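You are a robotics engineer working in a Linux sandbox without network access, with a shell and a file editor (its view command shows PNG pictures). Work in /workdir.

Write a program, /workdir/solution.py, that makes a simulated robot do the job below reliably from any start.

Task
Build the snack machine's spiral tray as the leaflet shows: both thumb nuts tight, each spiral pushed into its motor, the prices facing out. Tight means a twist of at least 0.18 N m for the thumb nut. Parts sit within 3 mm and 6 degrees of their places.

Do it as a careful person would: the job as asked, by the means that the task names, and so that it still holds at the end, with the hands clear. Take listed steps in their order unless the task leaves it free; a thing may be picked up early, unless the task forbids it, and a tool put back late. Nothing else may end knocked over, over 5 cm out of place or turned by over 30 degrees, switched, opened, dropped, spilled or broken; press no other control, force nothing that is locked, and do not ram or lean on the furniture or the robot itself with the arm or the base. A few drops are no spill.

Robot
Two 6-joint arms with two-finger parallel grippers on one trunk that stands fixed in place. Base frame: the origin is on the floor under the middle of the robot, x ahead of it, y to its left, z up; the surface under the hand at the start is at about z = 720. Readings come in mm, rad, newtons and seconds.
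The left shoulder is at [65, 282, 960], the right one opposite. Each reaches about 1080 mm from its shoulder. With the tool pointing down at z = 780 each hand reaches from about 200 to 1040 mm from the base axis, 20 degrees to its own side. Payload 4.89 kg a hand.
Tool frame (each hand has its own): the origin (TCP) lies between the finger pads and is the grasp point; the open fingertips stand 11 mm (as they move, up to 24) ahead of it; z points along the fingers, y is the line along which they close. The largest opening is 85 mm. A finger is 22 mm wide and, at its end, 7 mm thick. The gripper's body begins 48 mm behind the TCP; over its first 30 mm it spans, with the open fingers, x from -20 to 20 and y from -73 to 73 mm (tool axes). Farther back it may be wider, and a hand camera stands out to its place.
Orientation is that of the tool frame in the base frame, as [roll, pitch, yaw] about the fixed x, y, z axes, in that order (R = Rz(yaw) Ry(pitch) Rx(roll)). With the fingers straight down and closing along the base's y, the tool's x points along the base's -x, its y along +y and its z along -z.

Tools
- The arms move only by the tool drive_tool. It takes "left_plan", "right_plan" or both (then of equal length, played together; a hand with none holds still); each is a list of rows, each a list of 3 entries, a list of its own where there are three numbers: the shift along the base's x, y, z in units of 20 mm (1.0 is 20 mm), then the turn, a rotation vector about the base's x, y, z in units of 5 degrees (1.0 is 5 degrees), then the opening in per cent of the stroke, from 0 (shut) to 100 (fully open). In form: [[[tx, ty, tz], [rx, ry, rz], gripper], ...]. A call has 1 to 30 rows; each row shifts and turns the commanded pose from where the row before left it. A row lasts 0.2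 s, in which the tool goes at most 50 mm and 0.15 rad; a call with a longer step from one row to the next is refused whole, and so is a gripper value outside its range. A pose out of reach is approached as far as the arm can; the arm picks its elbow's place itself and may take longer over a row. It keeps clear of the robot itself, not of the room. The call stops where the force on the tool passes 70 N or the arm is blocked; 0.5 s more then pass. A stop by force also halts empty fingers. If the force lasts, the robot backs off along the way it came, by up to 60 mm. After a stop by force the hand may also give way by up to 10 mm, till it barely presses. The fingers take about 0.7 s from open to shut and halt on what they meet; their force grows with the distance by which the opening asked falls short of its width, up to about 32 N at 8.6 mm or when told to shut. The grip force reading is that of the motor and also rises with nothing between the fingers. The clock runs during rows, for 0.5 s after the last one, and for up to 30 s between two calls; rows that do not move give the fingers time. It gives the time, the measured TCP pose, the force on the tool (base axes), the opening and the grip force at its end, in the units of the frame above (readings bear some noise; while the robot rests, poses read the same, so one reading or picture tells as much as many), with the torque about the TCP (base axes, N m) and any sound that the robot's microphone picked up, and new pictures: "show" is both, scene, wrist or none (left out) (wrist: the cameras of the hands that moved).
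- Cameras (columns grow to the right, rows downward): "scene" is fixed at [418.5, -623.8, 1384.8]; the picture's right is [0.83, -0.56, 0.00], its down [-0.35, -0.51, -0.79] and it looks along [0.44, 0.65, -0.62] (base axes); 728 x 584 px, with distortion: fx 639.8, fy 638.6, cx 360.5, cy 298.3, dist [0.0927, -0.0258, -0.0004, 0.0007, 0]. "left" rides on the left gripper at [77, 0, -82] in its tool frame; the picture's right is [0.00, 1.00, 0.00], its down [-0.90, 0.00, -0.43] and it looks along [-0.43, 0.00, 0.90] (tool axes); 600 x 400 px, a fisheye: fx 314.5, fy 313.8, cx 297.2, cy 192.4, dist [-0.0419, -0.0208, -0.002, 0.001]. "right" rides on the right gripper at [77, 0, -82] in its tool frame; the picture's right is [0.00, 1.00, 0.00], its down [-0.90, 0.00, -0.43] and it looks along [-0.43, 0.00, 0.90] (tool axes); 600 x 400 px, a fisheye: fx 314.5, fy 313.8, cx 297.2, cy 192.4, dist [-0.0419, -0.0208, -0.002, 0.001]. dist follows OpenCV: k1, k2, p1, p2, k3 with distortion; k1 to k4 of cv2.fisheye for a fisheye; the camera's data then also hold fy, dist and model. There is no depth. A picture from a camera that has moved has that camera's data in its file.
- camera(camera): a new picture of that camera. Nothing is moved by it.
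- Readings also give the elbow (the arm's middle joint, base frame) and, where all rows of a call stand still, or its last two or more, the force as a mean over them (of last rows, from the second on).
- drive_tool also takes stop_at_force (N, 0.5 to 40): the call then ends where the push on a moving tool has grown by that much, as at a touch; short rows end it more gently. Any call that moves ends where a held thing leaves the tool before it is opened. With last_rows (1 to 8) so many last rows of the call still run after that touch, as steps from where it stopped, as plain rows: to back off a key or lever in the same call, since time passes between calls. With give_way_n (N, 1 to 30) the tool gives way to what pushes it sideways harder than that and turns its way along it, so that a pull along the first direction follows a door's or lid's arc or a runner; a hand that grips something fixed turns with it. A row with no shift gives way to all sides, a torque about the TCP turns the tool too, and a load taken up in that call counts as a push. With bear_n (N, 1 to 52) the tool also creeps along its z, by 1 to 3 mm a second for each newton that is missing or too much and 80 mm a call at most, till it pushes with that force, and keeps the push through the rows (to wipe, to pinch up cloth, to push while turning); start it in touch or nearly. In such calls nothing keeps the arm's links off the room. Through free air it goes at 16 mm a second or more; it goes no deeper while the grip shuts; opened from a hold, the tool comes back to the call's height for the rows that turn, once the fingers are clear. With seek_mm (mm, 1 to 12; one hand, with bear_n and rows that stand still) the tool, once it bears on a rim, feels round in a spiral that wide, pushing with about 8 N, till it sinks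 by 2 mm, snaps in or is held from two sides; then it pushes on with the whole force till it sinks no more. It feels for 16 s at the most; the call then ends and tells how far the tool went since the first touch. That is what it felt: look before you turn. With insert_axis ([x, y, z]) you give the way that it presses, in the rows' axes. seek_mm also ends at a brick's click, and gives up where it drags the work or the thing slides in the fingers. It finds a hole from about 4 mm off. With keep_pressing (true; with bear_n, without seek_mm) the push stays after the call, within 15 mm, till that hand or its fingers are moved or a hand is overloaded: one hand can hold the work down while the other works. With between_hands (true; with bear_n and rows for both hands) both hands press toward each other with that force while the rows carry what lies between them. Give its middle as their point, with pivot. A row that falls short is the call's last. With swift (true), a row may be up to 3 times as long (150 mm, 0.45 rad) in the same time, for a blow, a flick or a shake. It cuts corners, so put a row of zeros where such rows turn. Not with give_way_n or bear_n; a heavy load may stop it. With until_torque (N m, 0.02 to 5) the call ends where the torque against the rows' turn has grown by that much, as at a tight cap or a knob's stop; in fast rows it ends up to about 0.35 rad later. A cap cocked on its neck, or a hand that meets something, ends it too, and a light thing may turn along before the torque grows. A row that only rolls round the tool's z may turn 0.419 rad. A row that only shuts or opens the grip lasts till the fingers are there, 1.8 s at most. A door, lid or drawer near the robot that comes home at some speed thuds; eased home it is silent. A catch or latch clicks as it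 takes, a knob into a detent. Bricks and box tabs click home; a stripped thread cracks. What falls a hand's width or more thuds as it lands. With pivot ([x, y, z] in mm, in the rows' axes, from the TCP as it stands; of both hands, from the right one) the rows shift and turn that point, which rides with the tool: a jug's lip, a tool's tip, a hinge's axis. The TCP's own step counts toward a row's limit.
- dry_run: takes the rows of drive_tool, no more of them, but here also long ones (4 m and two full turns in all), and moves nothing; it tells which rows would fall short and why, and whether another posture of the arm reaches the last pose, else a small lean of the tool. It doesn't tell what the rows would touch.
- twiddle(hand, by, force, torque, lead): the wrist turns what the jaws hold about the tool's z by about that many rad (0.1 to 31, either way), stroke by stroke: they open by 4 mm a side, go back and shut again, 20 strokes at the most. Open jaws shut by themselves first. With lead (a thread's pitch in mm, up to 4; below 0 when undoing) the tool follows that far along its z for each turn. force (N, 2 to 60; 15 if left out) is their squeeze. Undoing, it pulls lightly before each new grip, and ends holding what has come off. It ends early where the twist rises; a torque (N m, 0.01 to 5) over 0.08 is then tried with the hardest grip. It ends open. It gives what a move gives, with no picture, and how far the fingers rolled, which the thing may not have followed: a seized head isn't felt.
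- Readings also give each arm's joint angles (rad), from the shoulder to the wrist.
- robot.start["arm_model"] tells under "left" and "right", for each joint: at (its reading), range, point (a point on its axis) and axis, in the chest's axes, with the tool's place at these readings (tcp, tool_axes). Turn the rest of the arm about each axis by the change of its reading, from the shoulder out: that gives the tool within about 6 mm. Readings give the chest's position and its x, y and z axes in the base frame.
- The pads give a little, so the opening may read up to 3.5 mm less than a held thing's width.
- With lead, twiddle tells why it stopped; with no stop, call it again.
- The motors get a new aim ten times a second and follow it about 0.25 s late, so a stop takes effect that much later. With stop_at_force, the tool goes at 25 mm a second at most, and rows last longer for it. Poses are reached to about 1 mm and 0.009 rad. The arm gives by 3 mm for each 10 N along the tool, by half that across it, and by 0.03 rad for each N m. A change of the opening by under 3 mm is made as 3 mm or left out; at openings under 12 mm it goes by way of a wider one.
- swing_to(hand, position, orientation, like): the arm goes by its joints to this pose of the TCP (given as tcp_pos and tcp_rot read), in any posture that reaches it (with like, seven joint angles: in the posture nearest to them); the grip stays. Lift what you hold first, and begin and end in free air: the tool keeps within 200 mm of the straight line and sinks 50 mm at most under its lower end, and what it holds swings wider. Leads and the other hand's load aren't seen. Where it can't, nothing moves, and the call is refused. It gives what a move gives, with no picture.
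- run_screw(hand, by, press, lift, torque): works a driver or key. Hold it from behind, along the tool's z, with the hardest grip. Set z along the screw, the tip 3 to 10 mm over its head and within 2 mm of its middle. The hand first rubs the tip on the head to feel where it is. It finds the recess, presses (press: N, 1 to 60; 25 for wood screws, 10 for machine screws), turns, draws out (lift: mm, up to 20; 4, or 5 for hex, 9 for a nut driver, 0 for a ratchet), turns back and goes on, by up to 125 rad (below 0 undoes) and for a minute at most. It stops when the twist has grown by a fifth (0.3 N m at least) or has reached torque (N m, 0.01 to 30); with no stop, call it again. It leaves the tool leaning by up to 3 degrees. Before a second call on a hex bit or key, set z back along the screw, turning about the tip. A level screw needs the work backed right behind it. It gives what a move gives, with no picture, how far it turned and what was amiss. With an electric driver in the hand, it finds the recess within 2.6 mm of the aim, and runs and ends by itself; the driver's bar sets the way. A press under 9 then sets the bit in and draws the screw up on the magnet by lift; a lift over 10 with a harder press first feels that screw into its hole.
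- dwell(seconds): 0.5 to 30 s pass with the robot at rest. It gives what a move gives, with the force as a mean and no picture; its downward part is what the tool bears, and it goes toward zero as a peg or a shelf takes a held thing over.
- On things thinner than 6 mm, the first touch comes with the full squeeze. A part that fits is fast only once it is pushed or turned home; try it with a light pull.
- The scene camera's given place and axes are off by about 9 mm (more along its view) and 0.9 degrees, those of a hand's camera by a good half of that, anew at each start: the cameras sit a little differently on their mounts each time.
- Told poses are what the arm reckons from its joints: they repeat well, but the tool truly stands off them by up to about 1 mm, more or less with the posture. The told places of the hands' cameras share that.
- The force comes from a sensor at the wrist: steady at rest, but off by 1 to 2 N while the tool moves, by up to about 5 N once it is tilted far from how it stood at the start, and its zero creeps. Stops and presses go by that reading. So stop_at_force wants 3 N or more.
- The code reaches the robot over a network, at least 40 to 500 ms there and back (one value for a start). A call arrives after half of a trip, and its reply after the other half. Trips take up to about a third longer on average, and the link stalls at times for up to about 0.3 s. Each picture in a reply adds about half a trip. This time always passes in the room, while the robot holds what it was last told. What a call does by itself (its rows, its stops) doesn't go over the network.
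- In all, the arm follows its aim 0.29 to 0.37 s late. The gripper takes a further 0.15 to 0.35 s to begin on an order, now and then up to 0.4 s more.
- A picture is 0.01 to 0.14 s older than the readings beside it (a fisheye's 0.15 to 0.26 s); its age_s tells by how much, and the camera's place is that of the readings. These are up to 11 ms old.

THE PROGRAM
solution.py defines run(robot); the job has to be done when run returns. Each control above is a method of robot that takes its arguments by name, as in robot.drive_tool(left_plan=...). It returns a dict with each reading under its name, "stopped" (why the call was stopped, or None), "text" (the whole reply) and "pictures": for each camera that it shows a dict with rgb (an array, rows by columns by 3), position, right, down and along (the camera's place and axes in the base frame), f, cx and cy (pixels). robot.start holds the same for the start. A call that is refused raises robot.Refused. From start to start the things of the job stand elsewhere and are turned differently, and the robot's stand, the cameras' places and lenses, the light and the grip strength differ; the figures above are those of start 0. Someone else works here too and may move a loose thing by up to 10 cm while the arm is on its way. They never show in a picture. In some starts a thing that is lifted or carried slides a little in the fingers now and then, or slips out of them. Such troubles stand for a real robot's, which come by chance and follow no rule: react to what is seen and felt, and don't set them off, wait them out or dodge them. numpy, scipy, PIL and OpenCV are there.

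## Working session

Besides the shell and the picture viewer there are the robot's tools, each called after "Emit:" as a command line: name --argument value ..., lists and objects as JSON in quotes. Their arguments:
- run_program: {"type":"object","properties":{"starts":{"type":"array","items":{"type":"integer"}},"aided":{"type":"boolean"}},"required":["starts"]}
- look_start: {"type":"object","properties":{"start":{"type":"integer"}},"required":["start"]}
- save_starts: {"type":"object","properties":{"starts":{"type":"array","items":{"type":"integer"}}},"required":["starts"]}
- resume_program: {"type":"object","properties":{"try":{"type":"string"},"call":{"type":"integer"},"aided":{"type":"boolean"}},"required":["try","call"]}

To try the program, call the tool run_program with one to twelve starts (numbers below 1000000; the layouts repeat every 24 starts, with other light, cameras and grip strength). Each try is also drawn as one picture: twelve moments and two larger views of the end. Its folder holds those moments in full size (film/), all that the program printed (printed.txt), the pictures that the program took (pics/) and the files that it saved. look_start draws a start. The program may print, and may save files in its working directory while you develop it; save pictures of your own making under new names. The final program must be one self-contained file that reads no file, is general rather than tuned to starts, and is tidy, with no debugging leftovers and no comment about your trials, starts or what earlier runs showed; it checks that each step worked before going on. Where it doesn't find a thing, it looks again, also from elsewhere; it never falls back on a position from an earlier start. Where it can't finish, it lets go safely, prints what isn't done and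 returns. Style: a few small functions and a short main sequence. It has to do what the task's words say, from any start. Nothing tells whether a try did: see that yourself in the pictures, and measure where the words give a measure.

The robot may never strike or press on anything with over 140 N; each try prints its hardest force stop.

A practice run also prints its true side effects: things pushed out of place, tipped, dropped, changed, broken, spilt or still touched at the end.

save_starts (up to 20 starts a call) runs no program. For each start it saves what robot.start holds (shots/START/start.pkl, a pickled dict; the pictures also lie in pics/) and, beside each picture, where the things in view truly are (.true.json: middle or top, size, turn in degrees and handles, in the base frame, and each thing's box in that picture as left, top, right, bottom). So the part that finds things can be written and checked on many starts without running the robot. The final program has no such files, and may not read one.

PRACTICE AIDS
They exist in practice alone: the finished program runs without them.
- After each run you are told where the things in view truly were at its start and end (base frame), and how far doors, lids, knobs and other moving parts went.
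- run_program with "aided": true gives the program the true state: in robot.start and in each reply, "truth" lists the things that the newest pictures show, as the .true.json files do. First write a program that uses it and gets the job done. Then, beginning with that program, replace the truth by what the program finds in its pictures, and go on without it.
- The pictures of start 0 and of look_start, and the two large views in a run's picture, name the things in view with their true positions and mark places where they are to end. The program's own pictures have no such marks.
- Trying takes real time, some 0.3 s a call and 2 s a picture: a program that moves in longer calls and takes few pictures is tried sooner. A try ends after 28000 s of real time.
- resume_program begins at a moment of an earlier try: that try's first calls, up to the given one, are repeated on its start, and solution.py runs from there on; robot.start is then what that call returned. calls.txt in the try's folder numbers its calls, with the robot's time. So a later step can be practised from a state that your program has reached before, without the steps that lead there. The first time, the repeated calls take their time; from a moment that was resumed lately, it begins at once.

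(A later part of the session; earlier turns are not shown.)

Emit:
run_program --starts '[1,4,9,10,13,19]'

```text
start 1: the program ran to its end; ended at 2072 s after 764 calls; force stops 0; side effects: none; picture: runs/021_start1/film.png
truly, at the start (base frame, mm): spiral tray middle [781.0, 112.0, 763.0], turned -88.0 degrees; spiral motor middle [595.0, -348.0, 748.0], turned 124.0 degrees; spiral motor middle [772.0, -282.0, 748.0], turned 150.0 degrees; spiral motor middle [677.0, -354.0, 748.0], turned 69.0 degrees; spiral motor middle [714.0, -139.0, 748.0], turned -28.0 degrees; clamp bar middle [605.0, 92.0, 726.0], turned -90.0 degrees; wire spiral middle [613.0, 401.0, 750.0], turned -170.0 degrees; wire spiral middle [691.0, 415.0, 750.0], turned -170.0 degrees; wire spiral middle [758.0, 508.0, 750.0], turned -170.0 degrees; wire spiral middle [849.0, 442.0, 750.0], turned -170.0 degrees; lane divider middle [576.0, -174.0, 754.0], turned -9.0 degrees; lane divider middle [611.0, -180.0, 754.0], turned -9.0 degrees; lane divider middle [645.0, -185.0, 754.0], turned -9.0 degrees; blue price tag middle [857.0, -113.0, 744.0], turned -99.0 degrees; purple price tag middle [884.0, -208.0, 744.0], turned -99.0 degrees; orange price tag middle [844.0, -202.0, 744.0], turned -99.0 degrees
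truly, at the end (base frame, mm): spiral tray middle [698.0, 113.0, 763.0], turned -88.0 degrees; spiral motor middle [797.0, 5.0, 754.0], turned -88.0 degrees; spiral motor middle [791.0, 155.0, 754.0], turned -87.0 degrees; spiral motor middle [794.0, 80.0, 754.0], turned -88.0 degrees; spiral motor middle [788.0, 229.0, 754.0], turned -88.0 degrees; clamp bar middle [793.0, 117.0, 788.0], turned -88.0 degrees; wire spiral middle [704.0, 150.0, 750.0], turned -87.0 degrees; wire spiral middle [702.0, 225.0, 750.0], turned -87.0 degrees; wire spiral middle [711.0, 0.0, 750.0], turned -87.0 degrees; wire spiral middle [707.0, 76.0, 750.0], turned -87.0 degrees; lane divider middle [689.0, 38.0, 752.0], turned 92.0 degrees; lane divider middle [682.0, 187.0, 752.0], turned 92.0 degrees; lane divider middle [686.0, 113.0, 752.0], turned 92.0 degrees; blue price tag middle [585.0, 222.0, 742.0], turned -88.0 degrees; purple price tag middle [588.0, 147.0, 742.0], turned -87.0 degrees; orange price tag middle [843.0, -202.0, 744.0], turned -98.0 degrees
 c602 p161 survey 
    tray[696.6 112.5 720.6] y2.4 up1.00
    leaflet[950.3  19.6 718.1] y5.1 up1.00
    green tag[ 892.5 -118.3  743.4] y-7.8 up0.99 [10s]
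1688 c602 p161 === install orange tag [-108.   -37.5   22. ]
Trouble: there is no orange tag that can be brought to its place.
1739 c625 p172 tray tra 0.60 [ 0.1 -0.1  0.6  0.  -0.  -0. ]; tra 0.60 [ 0.  -0.   0.6  0.  -0.  -0. ] tray[696.7 112.4 720.6] y2.4 up1.00
1763 c634 p176 survey 
    tray[696.7 112.4 720.6] y2.4 up1.00
    leaflet[949.7  19.5 718.9] y5.1 up1.00
    green tag[ 892.5 -118.3  743.3] y-7.6 up0.99 [10s]
1763 c634 p176 === install orange tag [-108.   -37.5   22. ]
Trouble: there is no orange tag that can be brought to its place.
1814 c657 p187 tray tra 0.61 [ 0.1 -0.1  0.4  0.  -0.  -0.1]; tra 0.60 [ 0.  -0.1  0.4  0.  -0.  -0. ] tray[696.8 112.3 720.4] y2.3 up1.00
1837 c666 p191 survey 
    tray[696.8 112.3 720.4] y2.3 up1.00
    leaflet[950.1  19.7 718.4] y5.2 up1.00
    green tag[ 892.6 -118.1  743.4] y-7.7 up0.99 [10s]
1837 c666 p191 === install orange tag [-108.   -37.5   22. ]
Trouble: there is no orange tag that can be brought to its place.
1888 c689 p202 tray tra 0.60 [-0.3  0.2  0.7  0.1 -0.   0.1]; tra 0.61 [-0.4  0.2  0.8  0.1 -0.   0.1] tray[696.5 112.5 720.7] y2.4 up1.00
1912 c698 p206 survey 
    tray[696.5 112.5 720.7] y2.4 up1.00
    leaflet[950.4  19.7 718. ] y5.1 up1.00
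    green tag[ 892.7 -118.3  743.3] y-8.0 up0.99 [9s]
1912 c698 p206 === install orange tag [-108.   -37.5   22. ]
Trouble: there is no orange tag that can be brought to its place.
1961 c721 p217 tray tra 0.60 [ 0.2 -0.1  0.7  0.   0.  -0. ]; tra 0.61 [ 0.1 -0.1  0.8  0.  -0.   0. ] tray[696.7 112.5 720.7] y2.4 up1.00
1984 c730 p221 survey 
    tray[696.7 112.5 720.7] y2.4 up1.00
    leaflet[949.8  19.6 718.9] y5.1 up1.00
    green tag[ 892.7 -118.   743.1] y-7.7 up0.99 [8s]
1984 c730 p221 === install orange tag [-108.   -37.5   22. ]
Trouble: there is no orange tag that can be brought to its place.
2034 c753 p232 tray tra 0.61 [ 0.1 -0.2  0.4  0.  -0.  -0.1]; tra 0.60 [ 0.1 -0.2  0.4  0.  -0.  -0.1] tray[696.8 112.3 720.4] y2.3 up1.00
2057 c762 p236 survey 
    tray[696.8 112.3 720.4] y2.3 up1.00
    leaflet[950.   19.7 718.4] y5.2 up1.00
    green tag[ 892.5 -118.4  743.3] y-7.8 up0.99 [9s]
2057 c762 p236 === install orange tag [-108.   -37.5   22. ]
Trouble: there is no orange tag that can be brought to its place.
Not done: the same step failed again and again. Still to fit: orange tag, green tag

start 4: the program ran to its end; ended at 2060 s after 940 calls; force stops 0; side effects: none; picture: runs/021_start4/film.png
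truly, at the start (base frame, mm): spiral tray middle [767.0, 126.0, 763.0], turned -89.0 degrees; spiral motor middle [829.0, -303.0, 748.0], turned 62.0 degrees; spiral motor middle [1065.0, -173.0, 748.0], turned 44.0 degrees; spiral motor middle [752.0, -123.0, 748.0], turned -135.0 degrees; spiral motor middle [999.0, -277.0, 748.0], turned 72.0 degrees; clamp bar middle [589.0, 179.0, 726.0], turned 95.0 degrees; wire spiral middle [607.0, 451.0, 750.0], turned -176.0 degrees; wire spiral middle [687.0, 456.0, 750.0], turned -176.0 degrees; wire spiral middle [767.0, 461.0, 750.0], turned -176.0 degrees; wire spiral middle [925.0, 478.0, 748.0], turned 146.0 degrees; lane divider middle [594.0, -195.0, 754.0], turned 1.0 degrees; lane divider middle [629.0, -195.0, 754.0], turned 1.0 degrees; lane divider middle [664.0, -194.0, 754.0], turned 1.0 degrees; blue price tag middle [827.0, -89.0, 744.0], turned -93.0 degrees; purple price tag middle [863.0, -181.0, 744.0], turned -93.0 degrees; orange price tag middle [823.0, -179.0, 744.0], turned -93.0 degrees
truly, at the end (base frame, mm): spiral tray middle [697.0, 125.0, 763.0], turned -88.0 degrees; spiral motor middle [792.0, 90.0, 754.0], turned -88.0 degrees; spiral motor middle [790.0, 165.0, 754.0], turned -88.0 degrees; spiral motor middle [788.0, 241.0, 754.0], turned -88.0 degrees; spiral motor middle [795.0, 16.0, 754.0], turned -88.0 degrees; clamp bar middle [791.0, 128.0, 788.0], turned 92.0 degrees; wire spiral middle [703.0, 162.0, 750.0], turned -88.0 degrees; wire spiral middle [702.0, 238.0, 750.0], turned -88.0 degrees; wire spiral middle [705.0, 87.0, 750.0], turned -88.0 degrees; wire spiral middle [707.0, 12.0, 750.0], turned -88.0 degrees; lane divider middle [687.0, 50.0, 752.0], turned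 92.0 degrees; lane divider middle [684.0, 125.0, 752.0], turned 92.0 degrees; lane divider middle [682.0, 200.0, 752.0], turned 92.0 degrees; blue price tag middle [585.0, 235.0, 742.0], turned -88.0 degrees; purple price tag middle [587.0, 160.0, 742.0], turned -88.0 degrees; orange price tag middle [822.0, -179.0, 744.0], turned -93.0 degrees
8 up1.00
1754 c778 p199 survey 
    tray[695.  124.6 720. ] y1.8 up1.00
    leaflet[997.6 116.9 717.8] y-2.9 up1.00
    green tag[865.5 -91.9 743.2] y-2.9 up1.00 [10s]
1754 c778 p199 === install orange tag [-108.   -37.5   22. ]
Trouble: there is no orange tag that can be brought to its place.
1794 c801 p210 tray tra 0.73 [-0.2 -0.  -0.1  0.  -0.  -0. ]; tra 0.72 [-0.3  0.  -0.1  0.   0.   0. ] tray[694.9 124.6 719.9] y1.8 up1.00
1814 c810 p214 survey 
    tray[694.9 124.6 719.9] y1.8 up1.00
    leaflet[997.2 116.5 718.4] y-2.9 up1.00
    green tag[865.8 -92.  743.2] y-2.9 up1.00 [10s]
1814 c810 p214 === install orange tag [-108.   -37.5   22. ]
Trouble: there is no orange tag that can be brought to its place.
1853 c833 p225 tray tra 0.71 [-0.   0.1  0.1  0.1 -0.   0.1]; tra 0.71 [-0.2  0.1  0.2  0.1 -0.   0.2] tray[694.8 124.7 720.1] y1.9 up1.00
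1873 c842 p229 survey 
    tray[694.8 124.7 720.1] y1.9 up1.00
    leaflet[996.9 115.8 718.7] y-2.9 up1.00
    green tag[865.7 -92.1 743.2] y-2.8 up1.00 [9s]
1873 c842 p229 === install orange tag [-108.   -37.5   22. ]
Trouble: there is no orange tag that can be brought to its place.
1912 c865 p240 tray tra 0.73 [ 0.1 -0.  -0.1  0.1 -0.  -0.1]; tra 0.73 [ 0.   0.  -0.1  0.1 -0.  -0. ] tray[695.  124.7 719.9] y1.8 up1.00
1931 c874 p244 survey 
    tray[695.  124.7 719.9] y1.8 up1.00
    leaflet[997.1 116.6 718.1] y-2.8 up1.00
    green tag[865.7 -92.1 743.2] y-2.9 up1.00 [8s]
1931 c874 p244 === install orange tag [-108.   -37.5   22. ]
Trouble: there is no orange tag that can be brought to its place.
1969 c897 p255 tray tra 0.74 [-0.  -0.1 -0.3  0.  -0.  -0. ]; tra 0.73 [-0.2  0.1 -0.2  0.1 -0.   0.1] tray[695.  124.6 719.7] y1.8 up1.00
1989 c906 p259 survey 
    tray[695.  124.6 719.7] y1.8 up1.00
    leaflet[996.8 116.4 718.4] y-2.8 up1.00
    green tag[865.6 -92.1 743.3] y-2.9 up1.00 [8s]
1989 c906 p259 === install orange tag [-108.   -37.5   22. ]
Trouble: there is no orange tag that can be brought to its place.
2027 c929 p270 tray tra 0.72 [-0.3  0.4  0.4  0.1 -0.   0.1]; tra 0.71 [-0.6  0.5  0.4  0.1 -0.   0.2] tray[694.6 125.  720.4] y1.9 up1.00
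2047 c938 p274 survey 
    tray[694.6 125.  720.4] y1.9 up1.00
    leaflet[997.1 116.6 718.5] y-2.8 up1.00
    green tag[865.7 -92.  743.3] y-2.8 up1.00 [9s]
2047 c938 p274 === install orange tag [-108.   -37.5   22. ]
Trouble: there is no orange tag that can be brought to its place.
Not done: the same step failed again and again. Still to fit: orange tag, green tag

start 9: the program ran to its end; ended at 2035 s after 717 calls; force stops 0; side effects: none; picture: runs/021_start9/film.png
truly, at the start (base frame, mm): spiral tray middle [795.0, 230.0, 763.0], turned 97.0 degrees; spiral motor middle [897.0, -206.0, 748.0], turned -25.0 degrees; spiral motor middle [796.0, -253.0, 748.0], turned -69.0 degrees; spiral motor middle [730.0, -195.0, 748.0], turned 45.0 degrees; spiral motor middle [1042.0, -92.0, 748.0], turned -171.0 degrees; clamp bar middle [607.0, 169.0, 726.0], turned -84.0 degrees; wire spiral middle [641.0, 543.0, 750.0], turned 177.0 degrees; wire spiral middle [721.0, 539.0, 750.0], turned 177.0 degrees; wire spiral middle [801.0, 535.0, 750.0], turned 177.0 degrees; wire spiral middle [1065.0, 529.0, 744.0], turned 120.0 degrees; lane divider middle [586.0, -117.0, 754.0], turned 6.0 degrees; lane divider middle [621.0, -113.0, 754.0], turned 6.0 degrees; lane divider middle [656.0, -110.0, 754.0], turned 6.0 degrees; blue price tag middle [809.0, -1.0, 744.0], turned -75.0 degrees; purple price tag middle [871.0, -77.0, 744.0], turned -75.0 degrees; orange price tag middle [832.0, -87.0, 744.0], turned -75.0 degrees
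truly, at the end (base frame, mm): spiral tray middle [707.0, 229.0, 763.0], turned 97.0 degrees; spiral motor middle [608.0, 256.0, 754.0], turned 97.0 degrees; spiral motor middle [617.0, 181.0, 754.0], turned 97.0 degrees; spiral motor middle [626.0, 107.0, 754.0], turned 97.0 degrees; spiral motor middle [600.0, 330.0, 754.0], turned 97.0 degrees; clamp bar middle [613.0, 218.0, 788.0], turned -84.0 degrees; wire spiral middle [694.0, 266.0, 750.0], turned 97.0 degrees; wire spiral middle [712.0, 116.0, 751.0], turned 96.0 degrees; wire spiral middle [703.0, 192.0, 750.0], turned 97.0 degrees; wire spiral middle [1065.0, 529.0, 744.0], turned 120.0 degrees; lane divider middle [586.0, -117.0, 754.0], turned 6.0 degrees; lane divider middle [621.0, -113.0, 754.0], turned 6.0 degrees; lane divider middle [656.0, -110.0, 754.0], turned 6.0 degrees; blue price tag middle [809.0, -1.0, 744.0], turned -75.0 degrees; purple price tag middle [871.0, -77.0, 744.0], turned -75.0 degrees; orange price tag middle [832.0, -87.0, 744.0], turned -75.0 degrees
 720. ] y-173.5 up1.00
    leaflet[978.2 172.1 718.2] y-2.1 up1.00
    divider[ 655.2 -110.   753.1] y96.2 up1.00
    divider[ 620.7 -113.8  753. ] y96.1 up1.00
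    divider[ 585.9 -117.6  752.1] y96.2 up1.00
    blue tag[808.5  -1.  743. ] y15.1 up1.00
    purple tag[870.1 -77.6 742.6] y14.8 up1.00
    orange tag[831.7 -87.8 742.8] y15.0 up1.00
    green tag[846.9   9.  742.5] y15.2 up1.00
    spiral[1072.   532.3  745.2] y-149.7 up-1.00 [19s]
1754 c626 p193 === install spiral [   0.7 -112.5   31. ]
1794 c632 p195 examine (spiral[1085.9  541.   747.4] y-150.3 up0.20, 0.31) moved [ 13.9   8.7   2.2 -87.2 -50.5   0.1]
Trouble: a spiral is not where it was.
1832 c655 p206 tray tra 0.63 [ 0.  -0.1 -0.1  0.   0.1  0.1]; tra 0.63 [ 0.2 -0.  -0.3 -0.   0.1  0. ] tray[706.6 228.8 719.9] y-173.4 up1.00
1871 c667 p210 survey 
    tray[706.6 228.8 719.9] y-173.4 up1.00
    leaflet[978.6 171.7 718.2] y-2.1 up1.00
    divider[ 655.5 -110.1  752.8] y96.1 up1.00
    divider[ 620.9 -113.8  752.9] y96.1 up1.00
    divider[ 586.  -117.6  752.2] y96.1 up1.00
    blue tag[808.7  -1.3 742.9] y15.3 up1.00
    purple tag[870.5 -77.8 742.6] y14.9 up1.00
    orange tag[832.2 -88.2 742.8] y15.1 up1.00
    green tag[847.2   8.9 742.4] y15.6 up1.00
    spiral[1071.8  532.3  744.9] y-149.4 up-1.00 [19s]
1871 c667 p210 === install spiral [   0.7 -112.5   31. ]
1910 c673 p212 examine (spiral[1071.2  531.6  741.9] y-148.6 up0.99, 0.28) moved [ -0.7  -0.7  -3.  149.7  90.2  -5.1]
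Trouble: a spiral is not where it was.
1950 c697 p223 tray tra 0.64 [-0.   0.  -0.1  0.   0.1 -0. ]; tra 0.35 [ 6.3  1.   0.2  0.1 -0.1 -0.4] tray[706.6 228.8 719.9] y-173.5 up1.00
1989 c709 p227 survey 
    tray[706.6 228.8 719.9] y-173.5 up1.00
    leaflet[978.4 171.8 717.8] y-2.1 up1.00
    divider[ 655.3 -110.5  752.7] y96.2 up1.00
    divider[ 620.6 -113.7  752.8] y96.3 up1.00
    divider[ 585.8 -118.1  752.3] y96.2 up1.00
    blue tag[808.5  -1.5 742.9] y14.9 up1.00
    purple tag[870.4 -78.  742.4] y15.0 up1.00
    orange tag[831.9 -88.2 742.7] y15.5 up1.00
    green tag[846.8   8.9 742.4] y15.4 up1.00
    spiral[1071.9  532.3  745. ] y-149.6 up-1.00 [17s]
1989 c709 p227 === install spiral [   0.7 -112.5   31. ]
2026 c715 p229 examine (spiral[1072.5  530.7  744.2] y-149.3 up0.99, 0.30) moved [  0.7  -1.6  -0.8 152.1  89.9  -2.9]
Trouble: a spiral is not where it was.
Not done: the same step failed again and again. Still to fit: spiral, divider, divider, divider, blue tag, purple tag, orange tag, green tag

start 10: the program ran to its end; ended at 1921 s after 815 calls; force stops 0; side effects: none; picture: runs/021_start10/film.png
truly, at the start (base frame, mm): spiral tray middle [811.0, 167.0, 763.0], turned -83.0 degrees; spiral motor middle [782.0, -45.0, 748.0], turned -91.0 degrees; spiral motor middle [705.0, -275.0, 748.0], turned -150.0 degrees; spiral motor middle [632.0, -217.0, 748.0], turned 178.0 degrees; spiral motor middle [833.0, -50.0, 748.0], turned -90.0 degrees; clamp bar middle [625.0, 183.0, 726.0], turned -91.0 degrees; wire spiral middle [642.0, 512.0, 750.0], turned -176.0 degrees; wire spiral middle [721.0, 519.0, 750.0], turned -176.0 degrees; wire spiral middle [801.0, 525.0, 750.0], turned -176.0 degrees; wire spiral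 middle [881.0, 531.0, 750.0], turned -176.0 degrees; lane divider middle [646.0, -100.0, 754.0], turned 1.0 degrees; lane divider middle [681.0, -100.0, 754.0], turned 1.0 degrees; lane divider middle [716.0, -99.0, 754.0], turned 1.0 degrees; blue price tag middle [880.0, -103.0, 744.0], turned -78.0 degrees; purple price tag middle [938.0, -182.0, 744.0], turned -78.0 degrees; orange price tag middle [899.0, -191.0, 744.0], turned -78.0 degrees
truly, at the end (base frame, mm): spiral tray middle [711.0, 167.0, 763.0], turned -83.0 degrees; spiral motor middle [790.0, 290.0, 754.0], turned -83.0 degrees; spiral motor middle [819.0, 68.0, 754.0], turned -83.0 degrees; spiral motor middle [809.0, 142.0, 754.0], turned -83.0 degrees; spiral motor middle [800.0, 216.0, 754.0], turned -83.0 degrees; clamp bar middle [805.0, 179.0, 788.0], turned -83.0 degrees; wire spiral middle [704.0, 279.0, 750.0], turned -82.0 degrees; wire spiral middle [714.0, 204.0, 750.0], turned -83.0 degrees; wire spiral middle [724.0, 130.0, 750.0], turned -82.0 degrees; wire spiral middle [733.0, 55.0, 750.0], turned -82.0 degrees; lane divider middle [708.0, 91.0, 752.0], turned 97.0 degrees; lane divider middle [688.0, 239.0, 752.0], turned 97.0 degrees; lane divider middle [699.0, 165.0, 752.0], turned 97.0 degrees; blue price tag middle [588.0, 264.0, 742.0], turned -83.0 degrees; purple price tag middle [598.0, 190.0, 742.0], turned -83.0 degrees; orange price tag middle [608.0, 115.0, 742.0], turned -82.0 degrees
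 c654 p183 survey 
    tray[709.3 165.6 720.8] y7.4 up1.00
    leaflet[1050.   191.1  719.6] y1.0 up1.00
    green tag[918.2 -94.9 744.7] y12.3 up1.00 [9s]
1595 c654 p183 === install orange tag [-108.   -37.5   22. ]
Trouble: there is no orange tag that can be brought to its place.
1634 c677 p194 tray tra 0.66 [-0.   0.1  0.8 -0.  -0.   0. ]; tra 0.65 [-0.4  0.2  1.1  0.  -0.   0.1] tray[709.3 165.6 720.8] y7.4 up1.00
1662 c687 p198 survey 
    tray[709.3 165.6 720.8] y7.4 up1.00
    leaflet[1049.5  191.5  720.1] y1.1 up1.00
    green tag[918.6 -94.3 743.9] y12.0 up1.00 [10s]
1662 c687 p198 === install orange tag [-108.   -37.5   22. ]
Trouble: there is no orange tag that can be brought to its place.
1703 c710 p209 tray tra 0.63 [-0.2  0.4  1.2  0.  -0.   0.1]; tra 0.65 [-0.4  0.5  1.4  0.1 -0.1  0.2] tray[709.1 166.  721.2] y7.5 up1.00
1718 c718 p213 survey 
    tray[709.1 166.  721.2] y7.5 up1.00
    leaflet[1049.6  190.5  720.3] y0.9 up1.00
    green tag[918.8 -94.8 744. ] y12.2 up1.00 [10s]
1718 c718 p213 === install orange tag [-108.   -37.5   22. ]
Trouble: there is no orange tag that can be brought to its place.
1759 c741 p224 tray tra 0.64 [ 0.3 -0.3  0.9 -0.  -0.  -0.1]; tra 0.64 [-0.2 -0.1  1.3  0.  -0.   0.1] tray[709.4 165.8 720.9] y7.3 up1.00
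1785 c750 p228 survey 
    tray[709.4 165.8 720.9] y7.3 up1.00
    leaflet[1049.9  191.3  719.7] y1.0 up1.00
    green tag[918.7 -94.5 743.8] y12.3 up1.00 [10s]
1785 c750 p228 === install orange tag [-108.   -37.5   22. ]
Trouble: there is no orange tag that can be brought to its place.
1827 c773 p239 tray tra 0.66 [ 0.1 -0.   0.8 -0.  -0.   0. ]; tra 0.65 [-0.3  0.1  1.2  0.  -0.1  0.2] tray[709.5 165.7 720.8] y7.4 up1.00
1842 c781 p243 survey 
    tray[709.5 165.7 720.8] y7.4 up1.00
    leaflet[1049.8  191.   719.8] y1.0 up1.00
    green tag[918.9 -94.7 743.7] y12.6 up1.00 [9s]
1842 c781 p243 === install orange tag [-108.   -37.5   22. ]
Trouble: there is no orange tag that can be brought to its place.
1882 c804 p254 tray tra 0.66 [-0.3 -0.1  1.   0.  -0.1 -0. ]; tra 0.64 [-0.6  0.   1.2  0.  -0.1  0.1] tray[709.2 165.7 721. ] y7.4 up1.00
1907 c813 p258 survey 
    tray[709.2 165.7 721. ] y7.4 up1.00
    leaflet[1049.6  190.5  720.3] y0.7 up1.00
    green tag[918.8 -94.8 743.6] y11.9 up1.00 [8s]
1907 c813 p258 === install orange tag [-108.   -37.5   22. ]
Trouble: there is no orange tag that can be brought to its place.
Not done: the same step failed again and again. Still to fit: orange tag, green tag

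start 13: the program ran to its end; ended at 2071 s after 828 calls; force stops 0; side effects: none; picture: runs/021_start13/film.png
truly, at the start (base frame, mm): spiral tray middle [845.0, 177.0, 763.0], turned -86.0 degrees; spiral motor middle [1035.0, -118.0, 748.0], turned -61.0 degrees; spiral motor middle [780.0, -176.0, 748.0], turned 135.0 degrees; spiral motor middle [818.0, -89.0, 748.0], turned 171.0 degrees; spiral motor middle [749.0, -257.0, 748.0], turned 102.0 degrees; clamp bar middle [633.0, 221.0, 726.0], turned -91.0 degrees; wire spiral middle [670.0, 512.0, 750.0], turned -175.0 degrees; wire spiral middle [750.0, 518.0, 750.0], turned -175.0 degrees; wire spiral middle [830.0, 524.0, 750.0], turned -175.0 degrees; wire spiral middle [1000.0, 532.0, 748.0], turned 120.0 degrees; lane divider middle [621.0, -121.0, 754.0], turned 2.0 degrees; lane divider middle [656.0, -120.0, 754.0], turned 2.0 degrees; lane divider middle [691.0, -119.0, 754.0], turned 2.0 degrees; blue price tag middle [909.0, -87.0, 744.0], turned -92.0 degrees; purple price tag middle [946.0, -179.0, 744.0], turned -92.0 degrees; orange price tag middle [907.0, -177.0, 744.0], turned -92.0 degrees
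truly, at the end (base frame, mm): spiral tray middle [702.0, 204.0, 763.0], turned -88.0 degrees; spiral motor middle [798.0, 169.0, 754.0], turned -88.0 degrees; spiral motor middle [796.0, 244.0, 754.0], turned -89.0 degrees; spiral motor middle [794.0, 319.0, 754.0], turned -88.0 degrees; spiral motor middle [800.0, 94.0, 754.0], turned -88.0 degrees; clamp bar middle [797.0, 206.0, 788.0], turned -88.0 degrees; wire spiral middle [708.0, 315.0, 751.0], turned -89.0 degrees; wire spiral middle [709.0, 240.0, 750.0], turned -88.0 degrees; wire spiral middle [711.0, 165.0, 750.0], turned -88.0 degrees; wire spiral middle [713.0, 91.0, 750.0], turned -88.0 degrees; lane divider middle [692.0, 128.0, 752.0], turned 92.0 degrees; lane divider middle [690.0, 203.0, 752.0], turned 92.0 degrees; lane divider middle [688.0, 278.0, 752.0], turned 92.0 degrees; blue price tag middle [591.0, 313.0, 742.0], turned -89.0 degrees; purple price tag middle [592.0, 238.0, 742.0], turned -88.0 degrees; orange price tag middle [595.0, 163.0, 742.0], turned -88.0 degrees
 1.7] M [5. 6. 1.] gap 52.0 
1987 c793 p201 tray tra 0.73 [-0.  -0.3 -0.   0.  -0.  -0.1]; tra 0.41 [-4.3 -1.1 -0.7  0.2  0.1 -0.6] tray[701.6 204.4 720. ] y1.5 up1.00
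1987 c793 p201 examine (orange tag[594.3 164.2 741.6] y2.0 up1.00, 0.51) moved [-0.2  0.2 -0.3  0.  -0.   0.5]
1987 c793 p201 === install green tag [-108.  -112.5   22. ]
1996 c797 p203 examine (green tag[949.9 -87.7 742.7] y-2.1 up1.00, 0.66) moved [ 0.3  0.5 -0.4 -0.  -0.  -0.3]
1996 c797 p203 plan hop 2.1 right w52 goal[-108.  -112.5   22. ] y0 tilt 15 at [-3.   0.  22.6] 
2001 c799 p204 green tag above 0.68 [ 0.8 -0.1  0.   0.   0.   0.2]
2005 c801 p204 settle [947.7 -87.8 787.3] err [ 0.3 -0.1 -0.   0.3 -0.  -0.1] 
2007 c802 p204 feel [ -0.  -0. -22.] left -0.7 F [0.5 0.7 1.5] M [-5. 10.  1.] gap 60.7 
2009 c803 p204 jaws gap 52.0 F [0.4 0.6 1.6] 
2015 c806 p205 sight gre 0.62 [-0.4  0.4 -0.   0.   0.  -0. ]; gre 0.77 [-0.4  0.5 -0.8  0.  -0.5 -0. ]; tra 0.78 [0.1 0.1 0.4 0.  0.  0.1]; tra 0.78 [0.1 0.1 0.4 0.  0.  0.1] 
2018 c808 p206 sight gre 0.75 [ 0.1 -0.   0.   0.  -0.  -0. ]; gre 0.78 [ 0.3  0.   0.   0.   0.2 -0. ]; tra 0.83 [-0.1 -0.1  0.5 -0.   0.  -0.1]; tra 0.84 [-0.1 -0.1  0.5 -0.  -0.  -0.1] 
2021 c810 p206 settle [593.8  88.4 776.8] err [ 0.   0.2 -0.   0.1 -0.  -0.2] 
2024 c811 p206 feel [ -0.  -0. -19.] left 4.6 F [1.3 0.5 2.4] M [-3. 15.  3.] gap 52.0 
2037 c817 p208 tray tra 0.70 [-0.  -0.  -0.1  0.1 -0.1 -0.1]; tra 0.50 [-2.9 -0.8  0.5  0.  -0.  -0.4] tray[701.6 204.3 719.9] y1.4 up1.00
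2037 c817 p208 examine (green tag[596.2  88.9 741.5] y1.3 up1.00, 0.48) moved [-0.3 -0.2 -0.1  0.  -0.  -0.2]
2062 c826 p212 tray tra 0.63 [ 0.4  0.2 -0.   0.  -0.1  0.1]; tra 0.49 [-2.9 -0.1  0.2  0.  -0.  -0. ] tray[702.  204.5 720. ] y1.5 up1.00
2062 c826 p212 spiral above 0.48 [ 0.1  0.  -0.1 -1.5 -0.  -0.5]
2062 c826 p212 spiral above 0.52 [-0.5  0.2  0.1 -5.7 -0.8  0. ]
2062 c826 p212 spiral above 0.53 [-0.4 -1.  -0.1 -5.  -0.7  0.7]
2062 c826 p212 spiral above 0.47 [-0.6  0.1  0.2 -6.4 -1.2 -0.3]
2062 c826 p212 divider above 0.75 [ 0.3  0.1 -0.1  1.  -0.  -0.1]
2062 c826 p212 divider above 0.72 [ 0.3 -0.4 -0.5 -0.4 -0.1 -0. ]
2062 c826 p212 divider above 0.73 [ 0.4  0.1 -0.5  0.2 -0.1  0.3]
2062 c826 p212 blue tag above 0.62 [ 0.1  0.3 -0.8  1.  -0.3  0. ]
2062 c826 p212 purple tag above 0.50 [-0.5  0.3 -0.6 -0.5 -0.1  0.4]
2062 c826 p212 orange tag above 0.37 [-1.3  0.4 -0.2  0.3  3.7  0.3]
2062 c826 p212 green tag above 0.51 [-0.8 -0.2 -0.5  0.2  0.7 -0.4]
The tray is built.

start 19: the program ran to its end; ended at 3193 s after 1207 calls; force stops 0; side effects: none; picture: runs/021_start19/film.png
truly, at the start (base frame, mm): spiral tray middle [846.0, 186.0, 763.0], turned 93.0 degrees; spiral motor middle [838.0, -139.0, 748.0], turned 131.0 degrees; spiral motor middle [840.0, -310.0, 748.0], turned -139.0 degrees; spiral motor middle [750.0, -266.0, 748.0], turned 87.0 degrees; spiral motor middle [748.0, -57.0, 748.0], turned -83.0 degrees; clamp bar middle [632.0, 180.0, 726.0], turned -73.0 degrees; wire spiral middle [675.0, 510.0, 750.0], turned -179.0 degrees; wire spiral middle [755.0, 511.0, 750.0], turned -179.0 degrees; wire spiral middle [835.0, 512.0, 750.0], turned -179.0 degrees; wire spiral middle [1017.0, 484.0, 748.0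], turned 84.0 degrees; lane divider middle [617.0, -152.0, 754.0], turned 8.0 degrees; lane divider middle [651.0, -147.0, 754.0], turned 8.0 degrees; lane divider middle [686.0, -142.0, 754.0], turned 8.0 degrees; blue price tag middle [922.0, -53.0, 744.0], turned -88.0 degrees; purple price tag middle [965.0, -142.0, 744.0], turned -88.0 degrees; orange price tag middle [925.0, -143.0, 744.0], turned -88.0 degrees
truly, at the end (base frame, mm): spiral tray middle [707.0, 183.0, 763.0], turned 94.0 degrees; spiral motor middle [615.0, 139.0, 754.0], turned 94.0 degrees; spiral motor middle [605.0, 289.0, 754.0], turned 94.0 degrees; spiral motor middle [611.0, 214.0, 754.0], turned 94.0 degrees; spiral motor middle [621.0, 65.0, 754.0], turned 94.0 degrees; clamp bar middle [613.0, 177.0, 788.0], turned -86.0 degrees; wire spiral middle [707.0, 72.0, 750.0], turned 94.0 degrees; wire spiral middle [702.0, 144.0, 751.0], turned 94.0 degrees; wire spiral middle [696.0, 219.0, 751.0], turned 94.0 degrees; wire spiral middle [691.0, 294.0, 751.0], turned 94.0 degrees; lane divider middle [715.0, 258.0, 752.0], turned 94.0 degrees; lane divider middle [719.0, 184.0, 752.0], turned 94.0 degrees; lane divider middle [724.0, 109.0, 752.0], turned 94.0 degrees; blue price tag middle [817.0, 153.0, 742.0], turned -86.0 degrees; purple price tag middle [965.0, -142.0, 744.0], turned -88.0 degrees; orange price tag middle [925.0, -143.0, 744.0], turned -88.0 degrees
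 tray tra 0.70 [-0.2 -0.2  0.2  0.   0.   0.1]; tra 0.73 [-0.1 -0.2  0.2  0.1  0.   0.1] tray[706.7 182.4 720.2] y-176.1 up1.00
2995 c1129 p332 survey 
    tray[706.7 182.4 720.2] y-176.1 up1.00
    leaflet[1044.5  128.6  719.3] y9.8 up1.00
    blue tag[816.6 152.5 741.4] y3.9 up1.00
    purple tag[ 963.7 -141.8  743.1] y2.1 up1.00
    orange tag[ 923.6 -143.   743.6] y1.2 up1.00
    green tag[960.9 -51.9 743.4] y1.4 up1.00 [8s]
2995 c1129 p332 === install blue tag [-108.   112.5   22. ]
3015 c1133 p334 tray tra 0.77 [ 0.2  0.3 -0.2 -0.  -0.  -0.1]; tra 0.77 [ 0.2  0.3 -0.2 -0.  -0.  -0.1] tray[706.9 182.7 719.8] y-176.2 up1.00
3015 c1133 p334 examine (blue tag[813.2 151.4 742.3] y0.3 up1.00, 0.30) moved [-3.5 -1.3  1.1 -0.  -0.  -3.6]
Trouble: a blue tag is not where it was.
3057 c1156 p345 tray tra 0.71 [-0.2 -0.3 -0.4  0.   0.1  0. ]; tra 0.73 [-0.1 -0.3 -0.5  0.   0.1  0. ] tray[706.7 182.4 719.6] y-176.2 up1.00
3080 c1165 p349 survey 
    tray[706.7 182.4 719.6] y-176.2 up1.00
    leaflet[1044.4  128.5  719.2] y10.0 up1.00
    blue tag[816.6 152.5 741.3] y3.8 up1.00
    purple tag[ 963.9 -141.8  742.8] y1.9 up1.00
    orange tag[ 923.8 -143.   743.3] y1.5 up1.00
    green tag[961.1 -51.9 743.1] y1.6 up1.00 [8s]
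3080 c1165 p349 === install blue tag [-108.   112.5   22. ]
3100 c1169 p351 tray tra 0.77 [ 0.2  0.3 -0.3 -0.  -0.1 -0. ]; tra 0.75 [ 0.2  0.3 -0.3 -0.  -0.  -0.1] tray[706.8 182.7 719.7] y-176.2 up1.00
3100 c1169 p351 examine (blue tag[813.7 151.7 742.3] y-1.9 up1.00, 0.32) moved [-2.9 -1.   0.7  0.  -0.  -5.7]
Trouble: a blue tag is not where it was.
3143 c1192 p362 tray tra 0.69 [ 0.  -0.3 -0.2  0.   0.1  0.1]; tra 0.70 [ 0.1 -0.3 -0.2  0.   0.1  0.1] tray[706.9 182.4 719.8] y-176.1 up1.00
3165 c1201 p366 survey 
    tray[706.9 182.4 719.8] y-176.1 up1.00
    leaflet[1044.9  128.5  718.9] y9.9 up1.00
    blue tag[816.6 152.5 741.5] y3.8 up1.00
    purple tag[ 963.9 -142.   742.8] y1.6 up1.00
    orange tag[ 923.7 -143.   743.3] y1.6 up1.00
    green tag[961.  -52.3 743.1] y1.6 up1.00 [9s]
3165 c1201 p366 === install blue tag [-108.   112.5   22. ]
3186 c1205 p368 tray tra 0.77 [-0.2  0.5 -0.3 -0.  -0.  -0.1]; tra 0.77 [-0.2  0.5 -0.3 -0.  -0.  -0.1] tray[706.7 182.9 719.7] y-176.2 up1.00
3186 c1205 p368 examine (blue tag[813.5 151.9 742.4] y-2.4 up1.00, 0.32) moved [-2.7 -1.   0.8  0.  -0.  -6.1]
Trouble: a blue tag is not where it was.
Not done: the same step failed again and again. Still to fit: blue tag, purple tag, orange tag, green tag
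```

```bash
cd /workdir; for s in 1 4 9 10 13 19; do echo "=== $s"; grep -n "Trouble\|seek\|crack\|thud\|slid\|left the" runs/021_start$s/printed.txt | cut -c1-170 | head -30; done
```

```text
=== 1
219:1339 c441 p114 seek [681.7 186.5 791.9] F [0.  0.1 1.4] 
276:Trouble: a orange tag is not where it was.
283:Trouble: there is no orange tag that can be brought to its place.
290:Trouble: there is no orange tag that can be brought to its place.
297:Trouble: there is no orange tag that can be brought to its place.
304:Trouble: there is no orange tag that can be brought to its place.
311:Trouble: there is no orange tag that can be brought to its place.
318:Trouble: there is no orange tag that can be brought to its place.
=== 4
253:Trouble: the spiral does not go in.
345:1678 c736 p180 seek [589.5 160.2 759.7] F [-0.2 -0.6  1.8] 
350:Trouble: a orange tag is not where it was.
357:Trouble: there is no orange tag that can be brought to its place.
364:Trouble: there is no orange tag that can be brought to its place.
371:Trouble: there is no orange tag that can be brought to its place.
378:Trouble: there is no orange tag that can be brought to its place.
385:Trouble: there is no orange tag that can be brought to its place.
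392:Trouble: there is no orange tag that can be brought to its place.
=== 9
178:Trouble: the spiral has been moved.
227:Trouble: a spiral is not where it was.
242:Trouble: a spiral is not where it was.
257:Trouble: a spiral is not where it was.
272:Trouble: a spiral is not where it was.
287:Trouble: a spiral is not where it was.
302:Trouble: a spiral is not where it was.
317:Trouble: a spiral is not where it was.
=== 10
100:Trouble: a bar is not where it was.
241:1283 c484 p131 seek [687.9 238.4 791.6] F [ 0.2 -0.5  1.1] 
269:1378 c536 p145 seek [706.7  89.1 791.8] F [ 0.3 -0.2  1.2] 
311:Trouble: a orange tag is not where it was.
318:Trouble: there is no orange tag that can be brought to its place.
325:Trouble: there is no orange tag that can be brought to its place.
332:Trouble: there is no orange tag that can be brought to its place.
339:Trouble: there is no orange tag that can be brought to its place.
346:Trouble: there is no orange tag that can be brought to its place.
353:Trouble: there is no orange tag that can be brought to its place.
=== 13
188:Trouble: the spiral does not go in.
309:1721 c673 p161 seek [690.3 129.  787.5] F [-0.5  0.5  2.3] 
325:Trouble: a blue tag is not where it was.
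=== 19
65: 318 c126 p38 read stopped in row 5 (right hand): the held thing left the tool; the commanded pose is now the  
66:Trouble: the right arm did not arrive (stopped in row 5 (right hand): the held thing left the tool; the commanded pose is now the measured one).
173: 965 c338 p95 seek [595.7 250.4 831.8] F [0.1 1.1 1. ] 
216:1335 c427 p114 read stopped in row 3 (left hand): the held thing left the tool; the commanded pose is now the   
217:Trouble: the left arm did not arrive (stopped in row 3 (left hand): the held thing left the tool; the commanded pose is now the measured one).
259:Trouble: the spiral does not go in.
301:Trouble: the spiral does not go in.
325:Trouble: the spiral slipped out.
375:Trouble: a spiral is not where it was.
425:2474 c898 p243 seek [723.6 108.8 792. ] F [-1.3 -0.5  2.1] 
440:2535 c925 p250 seek [719.  183.2 790.9] F [-1.2 -0.4  2.7] 
469:Trouble: a blue tag is not where it was.
481:Trouble: a blue tag is not where it was.
493:Trouble: a blue tag is not where it was.
505:Trouble: a blue tag is not where it was.
517:Trouble: a blue tag is not where it was.
529:Trouble: a blue tag is not where it was.
541:Trouble: a blue tag is not where it was.
```

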